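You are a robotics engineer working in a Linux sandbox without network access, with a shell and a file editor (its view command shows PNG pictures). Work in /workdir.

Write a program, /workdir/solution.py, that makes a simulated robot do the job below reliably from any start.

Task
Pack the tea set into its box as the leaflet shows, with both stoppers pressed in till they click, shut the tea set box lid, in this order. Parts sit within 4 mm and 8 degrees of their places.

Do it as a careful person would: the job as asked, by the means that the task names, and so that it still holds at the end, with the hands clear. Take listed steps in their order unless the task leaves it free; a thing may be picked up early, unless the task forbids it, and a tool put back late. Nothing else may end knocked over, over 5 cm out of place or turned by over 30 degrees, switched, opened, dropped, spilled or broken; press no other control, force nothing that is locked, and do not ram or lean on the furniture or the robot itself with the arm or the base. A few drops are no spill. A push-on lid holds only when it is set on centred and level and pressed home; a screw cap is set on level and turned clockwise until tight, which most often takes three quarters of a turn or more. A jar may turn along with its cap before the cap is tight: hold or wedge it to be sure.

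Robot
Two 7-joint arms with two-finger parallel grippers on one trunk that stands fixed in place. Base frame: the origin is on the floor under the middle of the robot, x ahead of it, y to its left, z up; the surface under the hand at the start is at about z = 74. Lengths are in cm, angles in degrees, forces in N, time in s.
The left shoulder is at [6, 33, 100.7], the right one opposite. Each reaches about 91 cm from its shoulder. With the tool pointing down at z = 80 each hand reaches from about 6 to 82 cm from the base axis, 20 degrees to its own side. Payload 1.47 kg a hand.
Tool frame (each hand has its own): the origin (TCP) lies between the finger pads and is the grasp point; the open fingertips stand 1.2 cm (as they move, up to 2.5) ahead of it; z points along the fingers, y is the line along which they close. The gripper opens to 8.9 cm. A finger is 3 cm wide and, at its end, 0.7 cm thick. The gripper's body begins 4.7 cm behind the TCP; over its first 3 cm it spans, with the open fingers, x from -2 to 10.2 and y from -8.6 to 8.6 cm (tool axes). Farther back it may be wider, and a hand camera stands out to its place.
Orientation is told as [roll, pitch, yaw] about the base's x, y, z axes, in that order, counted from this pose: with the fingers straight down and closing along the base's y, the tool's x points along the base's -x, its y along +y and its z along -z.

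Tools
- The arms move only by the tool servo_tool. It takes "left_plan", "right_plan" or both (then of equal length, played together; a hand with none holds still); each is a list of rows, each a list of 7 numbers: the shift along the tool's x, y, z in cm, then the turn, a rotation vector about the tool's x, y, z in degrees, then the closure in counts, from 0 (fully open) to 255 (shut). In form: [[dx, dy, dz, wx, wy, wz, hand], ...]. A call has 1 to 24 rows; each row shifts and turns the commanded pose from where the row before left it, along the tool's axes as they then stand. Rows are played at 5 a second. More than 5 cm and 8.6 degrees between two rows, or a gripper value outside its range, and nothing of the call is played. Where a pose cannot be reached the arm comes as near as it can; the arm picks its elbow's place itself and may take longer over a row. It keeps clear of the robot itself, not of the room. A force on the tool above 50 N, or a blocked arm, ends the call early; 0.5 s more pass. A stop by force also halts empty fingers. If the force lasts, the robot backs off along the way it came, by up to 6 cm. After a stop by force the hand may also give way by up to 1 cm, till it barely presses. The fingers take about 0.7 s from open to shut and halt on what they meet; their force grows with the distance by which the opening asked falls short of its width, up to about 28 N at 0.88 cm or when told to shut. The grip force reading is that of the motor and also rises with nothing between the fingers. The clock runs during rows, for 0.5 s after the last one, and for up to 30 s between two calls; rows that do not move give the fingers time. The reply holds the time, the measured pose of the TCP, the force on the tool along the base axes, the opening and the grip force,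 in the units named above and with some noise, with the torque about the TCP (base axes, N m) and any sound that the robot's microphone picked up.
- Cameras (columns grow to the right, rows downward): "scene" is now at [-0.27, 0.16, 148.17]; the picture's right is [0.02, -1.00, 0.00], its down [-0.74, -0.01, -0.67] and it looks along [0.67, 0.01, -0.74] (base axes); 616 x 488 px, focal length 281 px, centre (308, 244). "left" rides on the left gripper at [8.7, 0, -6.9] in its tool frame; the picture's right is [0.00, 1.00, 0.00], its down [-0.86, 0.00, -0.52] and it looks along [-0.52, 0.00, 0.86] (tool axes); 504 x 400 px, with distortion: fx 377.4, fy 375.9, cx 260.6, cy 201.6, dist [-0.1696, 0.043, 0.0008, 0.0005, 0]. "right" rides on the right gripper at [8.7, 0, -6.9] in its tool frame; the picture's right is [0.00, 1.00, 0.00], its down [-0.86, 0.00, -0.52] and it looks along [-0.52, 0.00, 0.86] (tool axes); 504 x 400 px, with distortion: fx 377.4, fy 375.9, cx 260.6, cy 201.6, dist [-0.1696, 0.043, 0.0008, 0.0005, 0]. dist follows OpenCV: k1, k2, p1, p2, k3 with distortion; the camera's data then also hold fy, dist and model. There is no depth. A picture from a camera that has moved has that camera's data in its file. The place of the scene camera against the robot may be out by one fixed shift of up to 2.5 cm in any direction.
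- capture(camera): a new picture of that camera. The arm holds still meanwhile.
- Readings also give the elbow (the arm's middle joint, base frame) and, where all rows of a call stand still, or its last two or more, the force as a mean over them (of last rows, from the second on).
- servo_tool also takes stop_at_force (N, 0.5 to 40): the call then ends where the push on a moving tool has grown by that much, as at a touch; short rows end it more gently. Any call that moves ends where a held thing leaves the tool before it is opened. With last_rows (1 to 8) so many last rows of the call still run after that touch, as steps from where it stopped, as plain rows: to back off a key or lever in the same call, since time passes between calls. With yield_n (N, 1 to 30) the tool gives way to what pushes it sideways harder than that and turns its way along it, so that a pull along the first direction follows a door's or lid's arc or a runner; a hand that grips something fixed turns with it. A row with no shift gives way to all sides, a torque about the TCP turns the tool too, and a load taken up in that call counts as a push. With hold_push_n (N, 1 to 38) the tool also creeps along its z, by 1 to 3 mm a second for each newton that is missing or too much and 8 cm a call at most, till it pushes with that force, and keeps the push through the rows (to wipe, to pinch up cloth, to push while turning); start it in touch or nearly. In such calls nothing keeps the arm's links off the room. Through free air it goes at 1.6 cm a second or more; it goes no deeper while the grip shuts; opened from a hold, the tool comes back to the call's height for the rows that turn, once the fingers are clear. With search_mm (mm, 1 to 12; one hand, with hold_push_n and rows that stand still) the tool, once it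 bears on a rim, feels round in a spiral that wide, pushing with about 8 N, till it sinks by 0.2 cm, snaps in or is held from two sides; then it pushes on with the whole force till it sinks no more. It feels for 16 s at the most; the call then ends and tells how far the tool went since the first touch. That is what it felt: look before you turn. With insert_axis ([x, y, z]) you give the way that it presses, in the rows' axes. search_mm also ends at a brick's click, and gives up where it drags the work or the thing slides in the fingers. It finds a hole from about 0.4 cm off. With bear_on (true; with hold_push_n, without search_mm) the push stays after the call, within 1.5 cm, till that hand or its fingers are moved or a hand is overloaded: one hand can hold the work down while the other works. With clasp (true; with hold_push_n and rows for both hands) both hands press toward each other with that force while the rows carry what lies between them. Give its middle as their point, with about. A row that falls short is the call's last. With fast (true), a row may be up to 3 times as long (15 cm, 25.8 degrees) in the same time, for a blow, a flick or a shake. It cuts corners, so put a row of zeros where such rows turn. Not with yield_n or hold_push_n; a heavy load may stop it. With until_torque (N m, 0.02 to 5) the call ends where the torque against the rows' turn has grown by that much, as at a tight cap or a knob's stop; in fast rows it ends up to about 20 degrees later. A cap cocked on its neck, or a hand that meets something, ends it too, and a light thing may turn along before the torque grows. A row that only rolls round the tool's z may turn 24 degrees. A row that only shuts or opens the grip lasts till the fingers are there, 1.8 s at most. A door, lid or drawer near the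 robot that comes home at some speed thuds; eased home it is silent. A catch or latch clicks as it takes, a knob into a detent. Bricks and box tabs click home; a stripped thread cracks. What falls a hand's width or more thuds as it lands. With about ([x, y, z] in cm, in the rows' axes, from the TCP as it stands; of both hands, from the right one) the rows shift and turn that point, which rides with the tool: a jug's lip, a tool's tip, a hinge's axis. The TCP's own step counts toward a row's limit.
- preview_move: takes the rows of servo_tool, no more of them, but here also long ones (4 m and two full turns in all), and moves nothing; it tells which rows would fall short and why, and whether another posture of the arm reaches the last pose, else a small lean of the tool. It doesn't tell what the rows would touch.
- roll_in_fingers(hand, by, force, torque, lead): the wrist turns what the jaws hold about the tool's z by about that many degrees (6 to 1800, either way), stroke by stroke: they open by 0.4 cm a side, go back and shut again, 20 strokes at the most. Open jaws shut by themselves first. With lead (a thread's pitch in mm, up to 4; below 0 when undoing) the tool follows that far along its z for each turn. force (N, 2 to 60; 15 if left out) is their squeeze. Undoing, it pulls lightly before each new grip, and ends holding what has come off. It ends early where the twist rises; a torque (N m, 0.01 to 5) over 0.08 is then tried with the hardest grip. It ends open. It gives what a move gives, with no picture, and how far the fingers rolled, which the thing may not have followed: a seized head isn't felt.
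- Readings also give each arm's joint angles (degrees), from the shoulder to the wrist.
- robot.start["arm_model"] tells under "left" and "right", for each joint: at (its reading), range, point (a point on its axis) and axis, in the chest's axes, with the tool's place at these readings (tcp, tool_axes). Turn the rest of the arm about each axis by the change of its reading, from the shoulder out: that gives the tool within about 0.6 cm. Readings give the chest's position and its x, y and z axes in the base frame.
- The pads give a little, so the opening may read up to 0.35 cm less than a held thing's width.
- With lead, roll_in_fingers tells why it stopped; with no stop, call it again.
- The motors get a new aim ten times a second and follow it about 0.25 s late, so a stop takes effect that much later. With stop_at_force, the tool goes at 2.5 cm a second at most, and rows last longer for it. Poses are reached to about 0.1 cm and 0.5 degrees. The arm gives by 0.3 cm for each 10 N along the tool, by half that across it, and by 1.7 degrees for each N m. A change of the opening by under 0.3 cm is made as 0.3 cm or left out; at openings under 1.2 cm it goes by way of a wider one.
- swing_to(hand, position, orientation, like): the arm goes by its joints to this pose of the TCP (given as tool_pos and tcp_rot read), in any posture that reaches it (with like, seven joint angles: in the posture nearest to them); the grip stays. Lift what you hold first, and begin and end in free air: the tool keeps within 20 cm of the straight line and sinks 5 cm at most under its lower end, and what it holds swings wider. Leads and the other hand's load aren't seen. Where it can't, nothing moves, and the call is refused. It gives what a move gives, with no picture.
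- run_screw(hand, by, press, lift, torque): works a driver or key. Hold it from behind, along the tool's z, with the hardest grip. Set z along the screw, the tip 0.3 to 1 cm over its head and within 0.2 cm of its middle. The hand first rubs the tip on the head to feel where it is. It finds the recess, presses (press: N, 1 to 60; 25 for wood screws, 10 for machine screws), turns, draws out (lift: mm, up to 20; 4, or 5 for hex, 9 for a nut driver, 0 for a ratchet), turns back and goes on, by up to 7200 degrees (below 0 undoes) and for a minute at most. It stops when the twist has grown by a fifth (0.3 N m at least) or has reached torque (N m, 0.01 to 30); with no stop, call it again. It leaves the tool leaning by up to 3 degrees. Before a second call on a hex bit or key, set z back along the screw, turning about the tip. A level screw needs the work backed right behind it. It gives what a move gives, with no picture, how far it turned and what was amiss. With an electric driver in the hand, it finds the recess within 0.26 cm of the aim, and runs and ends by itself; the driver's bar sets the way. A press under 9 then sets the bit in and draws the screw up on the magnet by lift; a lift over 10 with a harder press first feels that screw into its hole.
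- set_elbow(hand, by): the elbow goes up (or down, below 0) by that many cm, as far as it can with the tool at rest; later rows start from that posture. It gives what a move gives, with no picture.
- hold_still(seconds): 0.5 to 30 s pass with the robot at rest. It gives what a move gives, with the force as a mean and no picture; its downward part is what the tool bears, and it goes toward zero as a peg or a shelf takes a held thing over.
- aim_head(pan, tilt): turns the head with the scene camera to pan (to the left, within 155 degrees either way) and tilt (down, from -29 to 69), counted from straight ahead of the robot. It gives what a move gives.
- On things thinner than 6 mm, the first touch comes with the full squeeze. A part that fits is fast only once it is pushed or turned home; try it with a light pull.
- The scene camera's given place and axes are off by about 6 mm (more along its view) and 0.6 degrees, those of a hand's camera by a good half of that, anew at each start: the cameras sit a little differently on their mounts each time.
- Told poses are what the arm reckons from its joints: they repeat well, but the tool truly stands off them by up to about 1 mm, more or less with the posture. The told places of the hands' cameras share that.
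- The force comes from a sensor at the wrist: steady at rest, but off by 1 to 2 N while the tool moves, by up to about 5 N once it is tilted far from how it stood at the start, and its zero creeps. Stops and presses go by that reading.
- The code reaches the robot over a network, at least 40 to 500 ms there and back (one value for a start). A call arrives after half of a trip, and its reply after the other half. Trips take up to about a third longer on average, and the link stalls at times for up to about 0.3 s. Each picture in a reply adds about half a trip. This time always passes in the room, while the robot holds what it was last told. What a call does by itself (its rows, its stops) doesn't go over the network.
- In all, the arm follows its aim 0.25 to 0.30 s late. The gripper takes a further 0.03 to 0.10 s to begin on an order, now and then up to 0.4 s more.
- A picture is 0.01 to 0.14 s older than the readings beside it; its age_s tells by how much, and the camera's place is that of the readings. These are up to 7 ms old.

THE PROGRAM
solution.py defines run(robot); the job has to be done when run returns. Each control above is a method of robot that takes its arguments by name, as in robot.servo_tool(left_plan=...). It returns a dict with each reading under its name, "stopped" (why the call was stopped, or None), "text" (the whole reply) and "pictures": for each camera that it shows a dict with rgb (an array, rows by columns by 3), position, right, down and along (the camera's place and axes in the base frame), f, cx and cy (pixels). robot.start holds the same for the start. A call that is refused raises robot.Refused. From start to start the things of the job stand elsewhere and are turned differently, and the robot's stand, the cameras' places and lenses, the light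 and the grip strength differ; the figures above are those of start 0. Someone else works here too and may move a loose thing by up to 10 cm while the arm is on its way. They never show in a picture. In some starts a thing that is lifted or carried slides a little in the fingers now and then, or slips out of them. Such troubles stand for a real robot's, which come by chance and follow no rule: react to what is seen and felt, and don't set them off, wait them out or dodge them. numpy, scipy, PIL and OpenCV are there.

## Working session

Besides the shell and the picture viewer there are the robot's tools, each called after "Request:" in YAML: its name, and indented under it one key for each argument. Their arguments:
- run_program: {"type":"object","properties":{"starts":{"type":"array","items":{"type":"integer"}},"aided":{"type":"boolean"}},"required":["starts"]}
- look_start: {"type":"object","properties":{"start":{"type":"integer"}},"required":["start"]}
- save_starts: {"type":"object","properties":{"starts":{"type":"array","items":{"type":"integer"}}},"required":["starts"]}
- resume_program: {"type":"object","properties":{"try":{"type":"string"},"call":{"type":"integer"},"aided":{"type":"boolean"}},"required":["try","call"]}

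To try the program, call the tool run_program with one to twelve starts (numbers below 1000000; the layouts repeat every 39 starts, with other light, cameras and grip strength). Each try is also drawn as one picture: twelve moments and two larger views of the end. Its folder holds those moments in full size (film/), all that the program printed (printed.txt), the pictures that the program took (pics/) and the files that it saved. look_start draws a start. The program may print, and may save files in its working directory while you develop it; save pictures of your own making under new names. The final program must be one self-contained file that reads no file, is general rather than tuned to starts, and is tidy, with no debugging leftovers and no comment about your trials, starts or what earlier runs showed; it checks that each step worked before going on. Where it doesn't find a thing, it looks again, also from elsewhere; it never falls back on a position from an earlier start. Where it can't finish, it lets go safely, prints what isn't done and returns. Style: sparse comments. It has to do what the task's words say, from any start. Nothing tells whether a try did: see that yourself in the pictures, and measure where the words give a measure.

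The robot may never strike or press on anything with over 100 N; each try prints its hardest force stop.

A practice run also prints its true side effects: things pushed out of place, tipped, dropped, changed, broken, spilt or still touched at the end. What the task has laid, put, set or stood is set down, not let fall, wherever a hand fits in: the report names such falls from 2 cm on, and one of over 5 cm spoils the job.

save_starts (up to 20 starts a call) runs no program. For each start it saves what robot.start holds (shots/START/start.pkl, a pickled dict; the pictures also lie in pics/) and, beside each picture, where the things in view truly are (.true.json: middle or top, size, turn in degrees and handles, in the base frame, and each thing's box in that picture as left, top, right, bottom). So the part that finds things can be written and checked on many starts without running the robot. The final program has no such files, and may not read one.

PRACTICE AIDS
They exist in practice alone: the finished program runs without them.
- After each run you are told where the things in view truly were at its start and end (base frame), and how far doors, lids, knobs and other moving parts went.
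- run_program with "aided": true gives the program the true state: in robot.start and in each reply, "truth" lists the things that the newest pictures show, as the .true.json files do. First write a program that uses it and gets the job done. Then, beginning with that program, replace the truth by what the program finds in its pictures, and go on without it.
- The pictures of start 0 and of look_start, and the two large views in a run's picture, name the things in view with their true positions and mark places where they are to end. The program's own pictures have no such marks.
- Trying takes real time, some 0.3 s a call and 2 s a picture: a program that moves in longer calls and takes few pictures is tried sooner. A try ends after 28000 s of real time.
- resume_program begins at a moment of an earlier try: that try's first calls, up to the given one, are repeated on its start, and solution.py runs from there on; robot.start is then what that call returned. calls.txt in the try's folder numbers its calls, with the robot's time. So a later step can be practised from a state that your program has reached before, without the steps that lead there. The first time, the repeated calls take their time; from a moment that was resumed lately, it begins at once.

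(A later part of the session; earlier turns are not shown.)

```bash
cd /workdir/dev; cat > ed1.py <<'E'
from ed import *
cut(G,"    def attempt(self",None,'''    def attempt(self, step, *arguments):
        """Whether the step went through. If not, the hands are emptied."""
        try:
            step(*arguments)
        except (Mishap, self.robot.Refused) as mishap:
            print(f'Setback: {mishap}')
            for arm in self.arms:
                with suppress(Mishap, self.robot.Refused):
                    self.recover(arm)
            return False
        return True

    def work(self):
        world, tries = self.world, Counter()
        if not any(self.attempt(self.prepare) for _ in range(2)):
            return
        self.attempt(self.survey, lambda: not world.missing())
        while seat := next((seat for seat in world.empty_seats() if tries[seat] < 8 and world.ready_for(seat)), None):
            tries[seat] += 1
            if self.attempt(self.bring_lid_to, LID_OPEN):
                self.attempt(self.fill, seat)
        for _ in range(0 if world.empty_seats() else 5):
            self.attempt(self.bring_lid_to, 0)

    def finish(self):
        """Let go of everything, take the hands away and tell what is not done."""
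        for arm in self.arms:
            self.attempt(self.recover, arm)
        self.attempt(self.raise_lid)
        for arm in self.arms:
            self.attempt(self.park, arm)
        undone = [f'the {seat.kind.name} is not packed' for seat in self.world.empty_seats()]
        undone += [f'the {seat.kind.name} may not sit right' for seat, count in self.resettings.items() if count > RESETTINGS]
        undone += ['the lid is not shut'] * bool(self.world.angle or self.world.lid_in_doubt)
        print('Not done: ' + '; '.join(undone) if undone else 'The tea set is packed and the lid is shut.')


def run(robot):
    packer = Packer(robot)
    try:
        packer.work()
    finally:
        packer.finish()
''')
sub(G,"if self.resettings[seat] < 3:","if self.resettings[seat] <= RESETTINGS:")
sub(G,"class Packer:","RESETTINGS = 2      # how often a part that does not sit well is put in anew\n\n\nclass Packer:")
sub(E,"    def missing(self):",'''    def empty_seats(self):
        return [seat for seat in SEATS if not self.filling(seat)]

    def ready_for(self, seat):
        return all(empty.kind is not seat.host for empty in self.empty_seats())

    def missing(self):''')
sub(E,"        self.lid_in_doubt = False\n","        self.standing, self.room, self.lid_in_doubt = [], [], False\n")
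cut(G,"    @contextmanager\n    def lid_lowered","    def clear_behind_lid",'''    @contextmanager
    def lid_lowered(self, moves):
        self.lead_lid(moves)
        self.lowering = moves
        yield
        self.raise_lid()

    def raise_lid(self):
        if self.lowering:
            for arm in self.free_arms():
                self.attempt(self.park, arm)
            moves, self.lowering = self.lowering, []
            self.lead_lid([move.reversed() for move in moves[::-1]])

    def seat_for(self, part):
        return next((seat for seat in self.world.empty_seats() if seat.kind is part.kind), None)

''')
sub(G,"    def bring_lid_to(self, angle):\n","    def bring_lid_to(self, angle):\n        self.raise_lid()\n")
sub(G,"self.resettings = np.zeros(3), {}, Counter()","self.resettings, self.lowering = np.zeros(3), {}, Counter(), []")
sub(G,"""            self.lead_lid(moves)
            self.check_lid()
""","""            self.lead_lid(moves)
            self.check_lid()
            if self.world.angle != angle:
                raise Mishap('the lid did not stay where it was led')
""")
cut(T,"    B = _P.world.box if","def _meth",'''    ref = _P.world.seat_pose(part.seat) if part.seat else part.pose
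    be = np.r_[np.array(box[0]['centre'][:2]) - _P.world.box[:2, 3], 0] if box else np.zeros(3)
    d = (np.array(t['centre']) - be * bool(part.seat) - apply(ref, (-0.75 * (part.kind is POT), 0, part.kind.height / 2))) @ ref[:3, :3]
    return None if norm(d) > 3 else ('true', d.round(2).tolist(), 'yaw', round(wrap(t['yaw'] - yaw_of(ref), part.kind.period or 1e-9)), 'tilt', t.get('tilt'), 'box', be[:2].round(2).tolist())
''')
sub(T,"def print(*a):\n    _say('!!', *a); _print('[%d]' % _P.robot.n, *a); _NP[0] += 1\n    if _NP[0] >= _LIMIT['prints']: raise _Abort","def print(*a):\n    _say('!!', *a); _print('[%d]' % _P.robot.n, *a); _NP[0] += 1\n    if _NP[0] == _LIMIT['prints']: _LIMIT['pics'] = 0; raise _Abort")
sub(T,"pics=130, prints=8","pics=150, prints=10")
E
./py ed1.py; cat > sumrun.py <<'E'
import sys,glob,re,ast,numpy as np
for d in sorted(glob.glob('/workdir/runs/%s*/trace.txt'%sys.argv[1]),key=lambda d:int(d.split('start')[1].split('/')[0])):
    L=open(d).read().split('\n');n=0;out=[];kind=''
    for l in L:
        m=re.match(r'(\d+) ',l)
        if m: n=int(m[1])
        if '## reach_for' in l: kind=l.split("'")[1]
        if l.startswith('!!') and 'is packed' not in l: out.append('%d%s'%(n,l[1:70].replace('Setback: the ','')))
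        if '## feel_down (array' in l: out.append('%d rim %s'%(n,kind))
        if 'left the tool' in l: out.append('%d LEFT TOOL'%n)
        elif re.search('stopped',l) and 'as much as was asked' not in l and m: out.append('%d STOP %s'%(n,l[l.index('stopped'):][:70]))
        if 'heard: thud' in l: out.append('%d thud'%n)
        m=re.search(r"## sits_well \('(.*?)', (\w+).*\('true', (\[.*?\]), 'yaw', (\S+), 'tilt', (\S+),",l)
        if m:
            e=np.array(ast.literal_eval(m[3]))
            if np.linalg.norm(e)>0.3 or abs(int(m[4]))>4 or int(m[5])>3 or m[2]=='False': out.append('%d sit %s %s %s y%s t%s'%(n,m[1],m[2],m[3],m[4],m[5]))
    s=int(d.split('start')[1].split('/')[0]);print('%d(%d) %d calls:'%(s,s%39,n),' | '.join(out))
E
./py mock.py 25 15 && ./build.sh
```

```text
25 calls 316 pics 67 cpu 38 lid 0  S:scoopx4 | Ll20x2 | tow [ 88. -16.  77.  -5.  34.]..[ 82. -14.  77.  -5.  18.] [[-4.0, 0.4, 0.4], [-1.8, 6.6, 0.4]] right -40 | Ll0 | unreached [46.  4. 79.  0. 32.]x2 | !316 The tea set is packed and the lid is shut.
15 calls 336 pics 70 cpu 42 lid 0  S:white caddy | S:pot | S:tea petx2 | Ll68x2 | Lr20 | Ll108 | Lr0 | !336 The tea set is packed and the lid is shut.
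```

```bash
cd /workdir; wc -l src/*.py solution.py; ls runs | tail -5; cat dev/build.sh; cat dev/sumrun.py
```

```text
   309 src/a_models.py
   223 src/b_arm.py
   371 src/c_vision.py
    83 src/d_scene.py
   168 src/e_world.py
   310 src/f_plan.py
   574 src/g_job.py
  2125 solution.py
  4163 total
024_start33
024_start5
024_start8
025_start33
026_start5
#!/bin/sh
cd /workdir; cat src/*.py > solution.py; [ "$1" = final ] || cat dev/trace.py >> solution.py; python3 -c "import ast;ast.parse(open('solution.py').read())"
import sys,glob,re,ast,numpy as np
for d in sorted(glob.glob('/workdir/runs/%s*/trace.txt'%sys.argv[1]),key=lambda d:int(d.split('start')[1].split('/')[0])):
    L=open(d).read().split('\n');n=0;out=[];kind=''
    for l in L:
        m=re.match(r'(\d+) ',l)
        if m: n=int(m[1])
        if '## reach_for' in l: kind=l.split("'")[1]
        if l.startswith('!!') and 'is packed' not in l: out.append('%d%s'%(n,l[1:70].replace('Setback: the ','')))
        if '## feel_down (array' in l: out.append('%d rim %s'%(n,kind))
        if 'left the tool' in l: out.append('%d LEFT TOOL'%n)
        elif re.search('stopped',l) and 'as much as was asked' not in l and m: out.append('%d STOP %s'%(n,l[l.index('stopped'):][:70]))
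        if 'heard: thud' in l: out.append('%d thud'%n)
        m=re.search(r"## sits_well \('(.*?)', (\w+).*\('true', (\[.*?\]), 'yaw', (\S+), 'tilt', (\S+),",l)
        if m:
            e=np.array(ast.literal_eval(m[3]))
            if np.linalg.norm(e)>0.3 or abs(int(m[4]))>4 or int(m[5])>3 or m[2]=='False': out.append('%d sit %s %s %s y%s t%s'%(n,m[1],m[2],m[3],m[4],m[5]))
    s=int(d.split('start')[1].split('/')[0]);print('%d(%d) %d calls:'%(s,s%39,n),' | '.join(out))
```

```bash
cd /workdir; cat src/g_job.py
```

```text
# ---------------------------------------------------------------- the job

RESETTINGS = 2      # how often a part that does not sit well is put in anew


class Packer:
    def __init__(self, robot):
        self.robot, self.world = robot, World()
        self.arms = [Arm(robot, side) for side in SIDES]
        self.planner = Planner(self.world, self.arms)
        self.head_error, self.origins, self.resettings, self.lowering = np.zeros(3), {}, Counter(), []

    def free_arms(self):
        return [arm for arm in self.arms if arm not in self.planner.holds]

    # Moving and looking

    def go(self, arm, goal, opening=None):
        opening = arm.opening if opening is None else opening
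        arm.grip(min(opening, arm.opening))
        for posture in self.planner.route(arm, goal):
            stopped = arm.swing(posture)
            if stopped or norm(arm.pose[:3, 3] - posture[1][:3, 3]) > 1.5:
                raise Mishap(f'the {arm.side} hand did not arrive: {stopped}')
        arm.grip(opening)

    def park(self, arm):
        if norm(arm.state[:3] - arm.home[:3]) > 3:
            self.go(arm, arm.home)

    def travel(self, arm, goal, opening=None):
        for other in self.free_arms():
            if other is not arm:
                self.park(other)
        self.go(arm, goal, opening)

    def look(self, arm):
        view = arm.look()
        view.solids = self.world.solids()
        for holder, balls in self.planner.holds.items():
            if holder is not arm:
                view.cover_balls(balls[:, :3], balls[:, 3] - 1.5)
        return view

    def viewpoints(self, arm, targets, distance):
        """Free states, at random, from which the hand's camera looks at the targets."""
        random = self.planner.random
        states = np.c_[np.zeros((len(targets), 3)), random.uniform(-180, 180, len(targets)),
                       random.choice([0, 15, 31, 31, 45, 60, 75], len(targets))]
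        camera = tool_frame(states) @ CAMERA
        states = arm.chain.unwound(shifted(states, targets - distance * camera[:, :3, 2] - camera[:, :3, 3]))
        states = states[(states[:, 2] > TABLE + 11) & (np.abs(states[:, 3] - arm.chain.azimuth(states)) < 150)]
        return states[self.planner.room(arm, states, OPEN, least=3) > 3] if len(states) else states

    def imagine(self, arm, state):
        return arm.wide_view.but(pose=tool_frame(state) @ CAMERA, solids=self.world.solids())

    def look_from_head(self):
        picture = self.robot.capture(camera='scene')['pictures']['scene']
        scene = View(picture, np.median(View(picture).tone[..., :2], (0, 1)))
        scene.pose = frame(self.head_error) @ scene.told
        return scene

    def spot_box(self):
        """Find the open box with the head's camera, which is turned if it has to be."""
        for aim in (None, (0, 45), (25, 45), (-25, 45), (0, 30)):
            if aim:
                self.robot.aim_head(pan=aim[0], tilt=aim[1])
            scene = self.look_from_head()
            box, match = find_box(scene)
            if match > 0.75:
                return scene, box
        raise Mishap('the open box was not found')

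    def prepare(self):
        for arm in self.arms[::-1]:
            arm.swing(arm.posture_at(arm.home))
            arm.wide_view = arm.look()
        scene, box = self.spot_box()
        self.world.box = box
        self.world.furnish(scene)
        views = []
        for arm in self.arms:
            views += self.calibrate(arm)
            self.head_error = self.world.box[:3, 3] - box[:3, 3]
            scene.pose = frame(self.head_error) @ scene.told
            self.world.furnish(scene)
        for view in views:
            view.solids = self.world.solids()
            self.world.note(view)

    def calibrate(self, arm):
        """Look at the box from several sides, to find both it and how the camera sits on the hand."""
        world, views, boxes, headings = self.world, [], [], []
        for distance in (36, 21, 33, 21, 30, 36):
            targets = apply(world.box, self.planner.random.uniform((-9, -8, FOAM), (9, 3, FOAM), (400, 3)))
            edges = apply(world.box, BOX_EDGES[::8, 0])

            def merit(state):
                new = min((abs(wrap(state[3] - other)) for other in headings), default=0)
                return np.sqrt(self.imagine(arm, state).shows(edges).mean()) * (60 + new) - 0.3 * abs(state[4] - 20)

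            state = max(self.viewpoints(arm, targets, distance), key=merit, default=None)
            if state is None:
                continue
            self.travel(arm, state, OPEN)
            view = self.look(arm)
            box, agree = find_pockets(view, world.box, 1.2 if views else 4.5)
            if agree > 0.4:
                world.box = box
                views.append(view)
                boxes.append(box)
                headings.append(state[3])
            if len(views) == 4:
                break
        if len(views) < 2:
            raise Mishap(f'the {arm.side} camera could not make out the box')
        arm.eye, world.box = fit_mount(views, boxes)
        around = apply(world.box, outline(rectangle(-23, 23, -16, 11, 0), 1, True)[:, 0])
        tints = np.vstack([view.sample(view.project(around[view.shows(around)]))[:, :2] for view in views])
        arm.balance = np.nanmedian(tints, 0)
        for view in views:
            view.tone[..., :2] -= arm.balance
        return views

    def survey(self, enough, passes=1):
        """Look over the table till enough() holds or nothing is left to see."""
        world = self.world
        for _ in range(20):
            doubtful = [part.at for part in world.loose() if not part.sure and world.missing()[part.kind]]
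            wanted = np.vstack([world.cells[(world.seen < passes) & world.on_table(world.cells, 2)][::3], *doubtful * 60])
            if enough() or not len(wanted):
                break
            options = []
            for arm in self.free_arms():
                targets = self.planner.random.choice(wanted, 450)
                for state in self.viewpoints(arm, targets, 35 if passes == 1 else 27)[:90]:
                    effort = 150 + norm((state - arm.state) * [1, 1, 1, 0.2, 0.4]) + 0.7 * abs(state[4] - 31)
                    gain = world.in_view(self.imagine(arm, state), wanted).sum()
                    options.append((gain / effort, arm, state))
            merit, arm, state = max(options, key=lambda option: option[0], default=(0, None, None))
            if merit == 0:
                break
            self.travel(arm, state, OPEN)
            world.note(self.look(arm))
        return enough()

    def refit_box(self, view, load=None):
        covered = view.covered.copy()
        for part in self.world.parts + [load] * bool(load):
            view.paint(apply(part.pose, part.kind.hull), covered, grow=3)
        box, agree = fit(view.but(covered=covered), lambda T: foam_edges(view, T), self.world.box,
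                         (0.3, 0.3, 0.05, 0, 0, 0.3), (0.5, 0.25, 0.12), brighter_outside=True)
        if agree > 0.5:
            self.world.set_box(box)
        return agree > 0.5

    # Taking and putting

    def reach_for(self, part, target):
        """Bring a hand over the part and look at it from there. Gives the way to move it."""
        for looks in range(4):
            way = self.planner.way(part, target, self.free_arms())
            if way is None:
                raise Mishap(f'no grip for the {part.kind.name}')
            hover = shifted(way.take, UP * HOVER)
            near = norm((way.arm.state - hover) * [1, 1, 1, 0.06, 0.06]) < 1.5
            if not (near and looks):
                self.travel(way.arm, hover, part.kind.gape)
            if near and looks:
                return way
            self.inspect(self.look(way.arm), part)
        raise Mishap(f'the {part.kind.name} does not stay put')

    def inspect(self, view, part):
        kind = part.kind
        if not self.world.on_table(part.at):
            part.pose, agree = fit_part(view, kind, part.pose, (0.5, 0.5, 0.3, 6, 6, 5 * bool(kind.period)),
                                        (0.5, 0.25, 0.12), marks=True)
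            return
        sightings = judge(view, [(other, part.pose) for other in KINDS if other.colour == kind.colour])
        if sightings:
            part.weight = 0
            self.world.update(part, view, sightings)
        if not any(one.kind is kind and one.score > 0.35 for one in sightings):
            self.world.forget(part, 14)
            self.world.note(view)
        if part.kind is not kind or part not in self.world.parts:
            raise Mishap(f'the {kind.name} is not where it was seen')

    def take(self, part, way):
        arm, kind, world = way.arm, part.kind, self.world
        arm.align(shifted(way.take, UP * 3))
        if arm.line(way.take, 0.5, stop_at_force=6) and arm.state[2] > way.take[2] + 0.3:
            self.give_way(arm, way.take, f'the fingers met something at the {kind.name}')
        arm.grip(max(kind.width - 1.0, 0))
        width = float(arm.read('opening'))
        if not kind.width - 0.6 < width < kind.width + 0.5:
            if width < arm.opening + 0.2:
                world.mirages.append((part.kind, part.at))
            world.forget(part, 14)
            arm.grip(kind.gape)
            self.give_way(arm, way.take, f'the fingers missed the {kind.name}')
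        tool = arm.pose
        across = (part.at - tool[:3, 3]) @ tool[:3, 1] * tool[:3, 1]
        turn = wrap(arm.state[3] - yaw_of(part.pose), 180) if kind is SCOOP else 0
        arm.load = Part(kind, inverse(tool) @ frame(-across) @ part.pose @ frame(turn=turn))
        world.parts.remove(part)
        self.origins[arm] = part, way
        if stopped := arm.line(shifted(way.take, UP * HOVER), 1.0):
            raise Mishap(f'lifting the {kind.name} was stopped: {stopped}')

    def give_way(self, arm, state, reason):
        self.planner.setbacks.append((arm, state))
        arm.line(shifted(arm.state, UP * (state[2] + HOVER - arm.state[2])))
        raise Mishap(reason)

    def sight_load(self, arm, jolted):
        """Measure how the held part sits in the fingers. Gives the picture and the part's pose."""
        view, tool, load = self.look(arm), arm.pose, arm.load
        kind, width = load.kind, float(arm.read('opening'))
        if not arm.holds_load():
            raise Mishap(f'the {kind.name} slipped out of the fingers')
        tip = tip_ahead(width)
        fingers = [cuboid(tool, (-1.55, 1.55), y, (tip - 5, tip + 0.05))
                   for y in ((width / 2, width / 2 + 1.3), (-width / 2 - 1.3, -width / 2))]
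        close, pose = view.but(covered=0 * view.covered, solids=fingers), tool @ load.pose
        pads, turn = frame(apply(pose, UP * kind.contact), arm.state[3]), bool(kind.period)
        firm = fit_part(close, kind, pose, (0.08, 0.05, 0.05, 0.3, 1 + 2 * jolted, 2 * turn), (0.3, 0.15, 0.1), True, pads)
        slid = fit_part(close, kind, pose, (0.5, 0.1, 0.5, 1, 5, 4 * turn), (1.0, 0.5, 0.2, 0.1), True, pads)
        pose, agree = slid if slid[1] > firm[1] + 0.15 else firm
        if agree > 0.4:
            load.pose = inverse(tool) @ pose
        return view, Part(kind, tool @ load.pose)

    def aim(self, arm, target, heading):
        """The state at which the held part stands upright at the target."""
        held, period = arm.load.pose, arm.load.kind.period
        state = np.array([0, 0, 0, heading, np.degrees(np.arctan2(held[0, 2], -held[2, 2]))])
        if period:
            state[3] += wrap(yaw_of(target) - yaw_of(tool_frame(state) @ held), period)
        return shifted(state, target[:3, 3] - (tool_frame(state) @ held)[:3, 3])

    def put(self, way, seat):
        """Lower the held part into its seat, feeling past any rim that it meets."""
        arm, world, kind = way.arm, self.world, seat.kind
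        arm.sounds, nudge = '', np.zeros(3)
        for attempt in range(5):
            self.refit_box(*self.sight_load(arm, attempt > 0))
            target = world.seat_pose(seat)
            if seat.host:
                host = next(part for part in world.parts if part.kind is seat.host)
                target[:2, 3] = apply(host.pose, seat.at)[:2]
            goal = shifted(self.aim(arm, target, way.put[3]), nudge)
            goal[2] = max(goal[2], way.put[2] + way.short - (0.1 if way.short else 1))
            depth = 1.0 if seat.host else FOAM - seat.at[2]
            if stopped := arm.align(shifted(goal, UP * (depth + 0.5 - way.short))):
                raise Mishap(f'lowering the {kind.name} was stopped: {stopped}')
            away = self.feel_down(arm, shifted(goal, UP * (0.5 if kind in STOPPERS else 0.2)), apply(target, UP * depth))
            if away is not None:
                nudge += 0.16 * away
            elif self.press_home(arm, goal):
                part = Part(kind, target, seat=seat)
                self.release(arm, part)
                return part
            arm.line(shifted(goal, UP * HOVER), 1.0)
        self.give_way(arm, goal, f'the {kind.name} does not go into its place')

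    def feel_down(self, arm, goal, mouth):
        """Go down to the goal. If the load bears on a rim on the way, gives the way off that rim."""
        free = arm.wrench(mouth)
        if arm.line(goal, 0.25, stop_at_force=3.5):
            arm.line(shifted(arm.state, -0.25 * UP))
        force, torque = arm.wrench(mouth) - free
        if arm.state[2] < goal[2] + 0.2 and force[2] < 1 + 0.7 * norm(force[:2]):
            return None
        away = force * [1, 1, 0] + np.cross(torque, UP) / arm.load.kind.extent
        return away / max(norm(away), 0.3)

    def press_home(self, arm, goal):
        if arm.load.kind not in STOPPERS:
            arm.line(goal, 0.25, stop_at_force=2)
            return True
        for force in (13, 19, 25):
            if 'snap' not in arm.sounds:
                arm.line(shifted(goal, -UP * force / 8), 0.15, stop_at_force=force)
        return 'snap' in arm.sounds

    def release(self, arm, part):
        arm.grip(arm.load.kind.gape)
        arm.load = None
        self.world.parts.append(part)
        arm.line(shifted(arm.state, UP * HOVER), 1.0)

    def sits_well(self, view, part):
        """Measure a packed part, and tell whether it is as the leaflet shows."""
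        kind, world = part.kind, self.world
        self.refit_box(view)
        view = view.but(solids=view.solids + [cuboid(world.box, (-HALF_X, HALF_X), (-HALF_Y, HALF_Y), (0, FOAM))])
        if len(kind.marks):
            turned, clarity = turn_of(view, kind, part.pose)
            part.pose = turned if clarity > 0.15 else part.pose
        part.pose, agree = fit_part(view, kind, part.pose, (0.3, 0.3, 0.12, 2, 2, 4 * bool(kind.period)),
                                    (0.5, 0.25, 0.12), marks=True)
        off = inverse(world.seat_pose(part.seat)) @ part.pose
        return (agree > 0.4 and norm(off[:3, 3]) < 0.4 and lean_of(off) < (1.5 if kind is SCOOP else 5)
                and abs(wrap(yaw_of(off), kind.period or 1)) < 6)

    def carry(self, way):
        try:
            self.go(way.arm, shifted(way.put, UP * HOVER))
        except Mishap:
            if way.arm.holds_load():
                self.planner.setbacks.append((way.arm, way.put))
            raise

    def pack(self, part, seat):
        way = self.reach_for(part, self.world.seat_pose(seat))
        self.take(part, way)
        self.carry(way)
        part = self.put(way, seat)
        if not self.sits_well(self.look(way.arm), part) and part.kind not in STOPPERS:
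            self.resettings[seat] += 1
            if self.resettings[seat] <= RESETTINGS:
                part.seat, part.trust = None, 1.0
                raise Mishap(f'the {part.kind.name} does not sit well')

    def stage(self, part, seat):
        """Move the part to a place on the table from which it can be packed."""
        target = self.planner.staging(part, self.free_arms(), seat)
        if target is None:
            return self.tow(part)
        way = self.reach_for(part, target)
        self.take(part, way)
        self.carry(way)
        self.set_down(way.arm, part, way.put)
        return True

    def tow(self, part):
        """Turn a scoop that cannot be gripped as it lies."""
        for looks in range(2):
            plan = self.planner.towing(part, self.free_arms())
            if plan is None:
                return False
            arm, states = plan
            if not looks or norm((arm.state - states[0]) * [1, 1, 1, 0.2, 0.2]) > 1:
                self.travel(arm, states[0], 0)
            if not looks:
                self.inspect(self.look(arm), part)
        touched = arm.line(states[1], 0.4, stop_at_force=2)
        lift = arm.state[2] + 0.1 - states[1, 2] if touched else 0
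        if lift > 1.0 or arm.follow(tool_frame(shifted(states[1:], UP * lift)), stop_at_force=6):
            self.planner.setbacks.append((arm, states[1]))
        arm.line(shifted(arm.state, UP * 3))
        self.world.forget(part, 14)
        return True

    def set_down(self, arm, part, goal):
        arm.line(shifted(goal, UP * 1.5), 1.0)
        arm.line(goal, 0.25, stop_at_force=3)
        pose = arm.pose @ arm.load.pose
        part.pose = frame([*pose[:2, 3], TABLE], yaw_of(pose) if part.kind.period else 0)
        part.weight = part.turn_weight = 0
        part.trust = 1.0
        self.release(arm, part)
        self.world.note(self.look(arm))

    # The lid

    def check_lid(self):
        for arm in self.arms:
            self.park(arm)
        self.world.angle, self.world.lid_in_doubt = find_lid(self.look_from_head(), self.world.box), False

    def take_lid(self, move):
        arm, world, move.shy = move.arm, self.world, 0
        self.travel(arm, backed_off(move.state(world.box, world.angle), HOVER), TAB_GAPE)
        self.refit_box(self.look(arm))
        state = move.state(world.box, world.angle)
        arm.align(backed_off(state, 2.5))
        if arm.line(state, 0.5, stop_at_force=3):
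            move.shy = min(norm((arm.state - state)[:3]) + 0.2, 0.7)
            arm.line(move.state(world.box, world.angle), 0.5, stop_at_force=3)
        if norm((arm.state - state)[:3]) < 0.9:
            arm.grip(TAB_WIDTH - 0.4)
        if abs(arm.read('opening') - TAB_WIDTH) > 0.2:
            self.planner.setbacks.append((arm, state))
            self.lose_lid(arm, 'the fingers missed the tab of the lid')

    def swing_lid(self, move):
        world, arm, end = self.world, move.arm, move.angles[-1]
        angles = np.linspace(world.angle, np.clip(end, 4, LID_OPEN - 2), 2 + int(abs(end - world.angle) / 4))[1:]
        stopped = arm.follow(tool_frame([move.state(world.box, angle) for angle in angles]))
        world.angle = end
        if stopped or abs(arm.read('opening') - TAB_WIDTH) > 0.2:
            self.lose_lid(arm, f'the lid got away from the hand: {stopped}')
        self.planner.holds = {arm: arm.balls(arm.posture)}
        if end == 0:
            arm.follow(tool_frame([move.state(world.box, angle) for angle in np.linspace(3.6, -1.6, 22)]), stop_at_force=3)
            if arm.state[2] > move.state(world.box, 2.8)[2]:
                self.lose_lid(arm, 'something keeps the lid from shutting')

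    def lose_lid(self, arm, reason):
        self.world.lid_in_doubt = True
        self.let_lid_go(arm)
        raise Mishap(reason)

    def let_lid_go(self, arm):
        arm.grip(TAB_GAPE)
        self.planner.holds = {}
        arm.line(backed_off(arm.state, HOVER), 1.0)

    def lead_lid(self, moves):
        """Play the moves; the hand keeps hold where the lid would not stand by itself."""
        for move in moves:
            if move.arm not in self.planner.holds:
                self.take_lid(move)
            self.swing_lid(move)
            if move.angles[-1] in (0, LID_POISED, LID_OPEN):
                self.let_lid_go(move.arm)

    @contextmanager
    def lid_lowered(self, moves):
        self.lead_lid(moves)
        self.lowering = moves
        yield
        self.raise_lid()

    def raise_lid(self):
        if self.lowering:
            for arm in self.free_arms():
                self.attempt(self.park, arm)
            moves, self.lowering = self.lowering, []
            self.lead_lid([move.reversed() for move in moves[::-1]])

    def seat_for(self, part):
        return next((seat for seat in self.world.empty_seats() if seat.kind is part.kind), None)

    def clear_behind_lid(self, wanted):
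        """Lower the lid and fetch what stands behind it."""
        planner, world = self.planner, self.world
        blocked = [part for part in world.loose() if part is wanted
                   or (part.sure and self.seat_for(part) and planner.taking_cost(part, self.arms) == np.inf)]
        options = []
        for moves, angle, holds in planner.lowerings():
            with planner.supposing(angle, holds):
                costs = {part: planner.taking_cost(part, self.free_arms()) for part in blocked}
                if (planner.staging(wanted, self.free_arms(), self.seat_for(wanted)) is not None
                        or planner.towing(wanted, self.free_arms())):
                    effort = sum(min(cost, 5) for cost in costs.values()) + sum(move.cost + 2 for move in moves)
                    options.append((effort + 4 * (not holds), moves, costs))
        if options:
            _, moves, costs = min(options, key=lambda option: option[0])
            with self.lid_lowered(moves):
                for part in sorted(blocked, key=costs.get):
                    if part in world.parts:
                        self.stage(part, self.seat_for(part))
        return bool(options)

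    def bring_lid_to(self, angle):
        self.raise_lid()
        if self.world.lid_in_doubt:
            self.check_lid()
        if abs(self.world.angle - angle) > 6:
            moves = self.planner.lid_moves(self.arms, angle)
            if not moves:
                raise Mishap('no grip on the lid')
            self.lead_lid(moves)
            self.check_lid()
            if self.world.angle != angle:
                raise Mishap('the lid did not stay where it was led')

    # The whole

    def find(self, kind):
        """Loose parts of this kind; looks for them if none is known."""
        world = self.world

        def known():
            return any(part.sure for part in world.loose(kind))

        if not self.survey(known):
            lowest = {tuple(holds): moves for moves, _, holds in list(self.planner.lowerings())[::-1] if holds}
            for moves in sorted(lowest.values(), key=len):
                if not known():
                    with self.lid_lowered(moves):
                        self.survey(known)
        if not self.survey(known, 2):
            world.seen[:] = 0
            self.survey(known)
        return [part for part in world.loose(kind) if part.sure] or world.loose(kind)

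    def fill(self, seat):
        parts = self.find(seat.kind)
        if not parts:
            raise Mishap(f'no {seat.kind.name} was found')
        parts = [part for part in parts if not self.world.on_table(part.at)] or parts
        ways = {part: way for part in parts if (way := self.planner.way(part, self.world.seat_pose(seat), self.arms))}
        if ways:
            self.pack(min(ways, key=lambda part: ways[part].cost), seat)
        elif not any(self.stage(part, seat) or self.clear_behind_lid(part) for part in parts):
            raise Mishap(f'the {seat.kind.name} cannot be reached')

    def recover(self, arm):
        """Empty the hand: set its part back where it was taken, or look for one that has slipped out."""
        if arm.load is None:
            return
        part, way = self.origins[arm]
        if arm.holds_load():
            with suppress(Mishap):
                self.go(arm, shifted(way.take, UP * HOVER))
                return self.set_down(arm, part, way.take)
        if arm.holds_load():
            arm.line(shifted(arm.state, UP * (way.take[2] - arm.state[2])), 0.5, stop_at_force=3)
            return self.release(arm, replace(part, pose=arm.pose @ arm.load.pose))
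        lost, arm.load = replace(part, pose=arm.pose @ arm.load.pose), None
        arm.line(shifted(arm.state, UP * 5))
        self.seek(lost)

    def seek(self, lost):
        world = self.world
        world.forget(lost, 20)
        for k in range(4):
            options = [(arm, state) for arm in self.free_arms() for state in self.viewpoints(arm, np.tile([*lost.at[:2], TABLE + 2], (200, 1)), 30 - 4 * k) if state[4] < 35]
            if options:
                arm, state = options[len(options) * k // 4]
                self.travel(arm, state, OPEN)
                world.note(self.look(arm))

    def attempt(self, step, *arguments):
        """Whether the step went through. If not, the hands are emptied."""
        try:
            step(*arguments)
        except (Mishap, self.robot.Refused) as mishap:
            print(f'Setback: {mishap}')
            for arm in self.arms:
                with suppress(Mishap, self.robot.Refused):
                    self.recover(arm)
            return False
        return True

    def work(self):
        world, tries = self.world, Counter()
        if not any(self.attempt(self.prepare) for _ in range(2)):
            return
        self.attempt(self.survey, lambda: not world.missing())
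        while seat := next((seat for seat in world.empty_seats() if tries[seat] < 8 and world.ready_for(seat)), None):
            tries[seat] += 1
            if self.attempt(self.bring_lid_to, LID_OPEN):
                self.attempt(self.fill, seat)
        for _ in range(0 if world.empty_seats() else 5):
            self.attempt(self.bring_lid_to, 0)

    def finish(self):
        """Let go of everything, take the hands away and tell what is not done."""
        for arm in self.arms:
            self.attempt(self.recover, arm)
        self.attempt(self.raise_lid)
        for arm in self.arms:
            self.attempt(self.park, arm)
        undone = [f'the {seat.kind.name} is not packed' for seat in self.world.empty_seats()]
        undone += [f'the {seat.kind.name} may not sit right' for seat, count in self.resettings.items() if count > RESETTINGS]
        undone += ['the lid is not shut'] * bool(self.world.angle or self.world.lid_in_doubt)
        print('Not done: ' + '; '.join(undone) if undone else 'The tea set is packed and the lid is shut.')


def run(robot):
    packer = Packer(robot)
    try:
        packer.work()
    finally:
        packer.finish()
```

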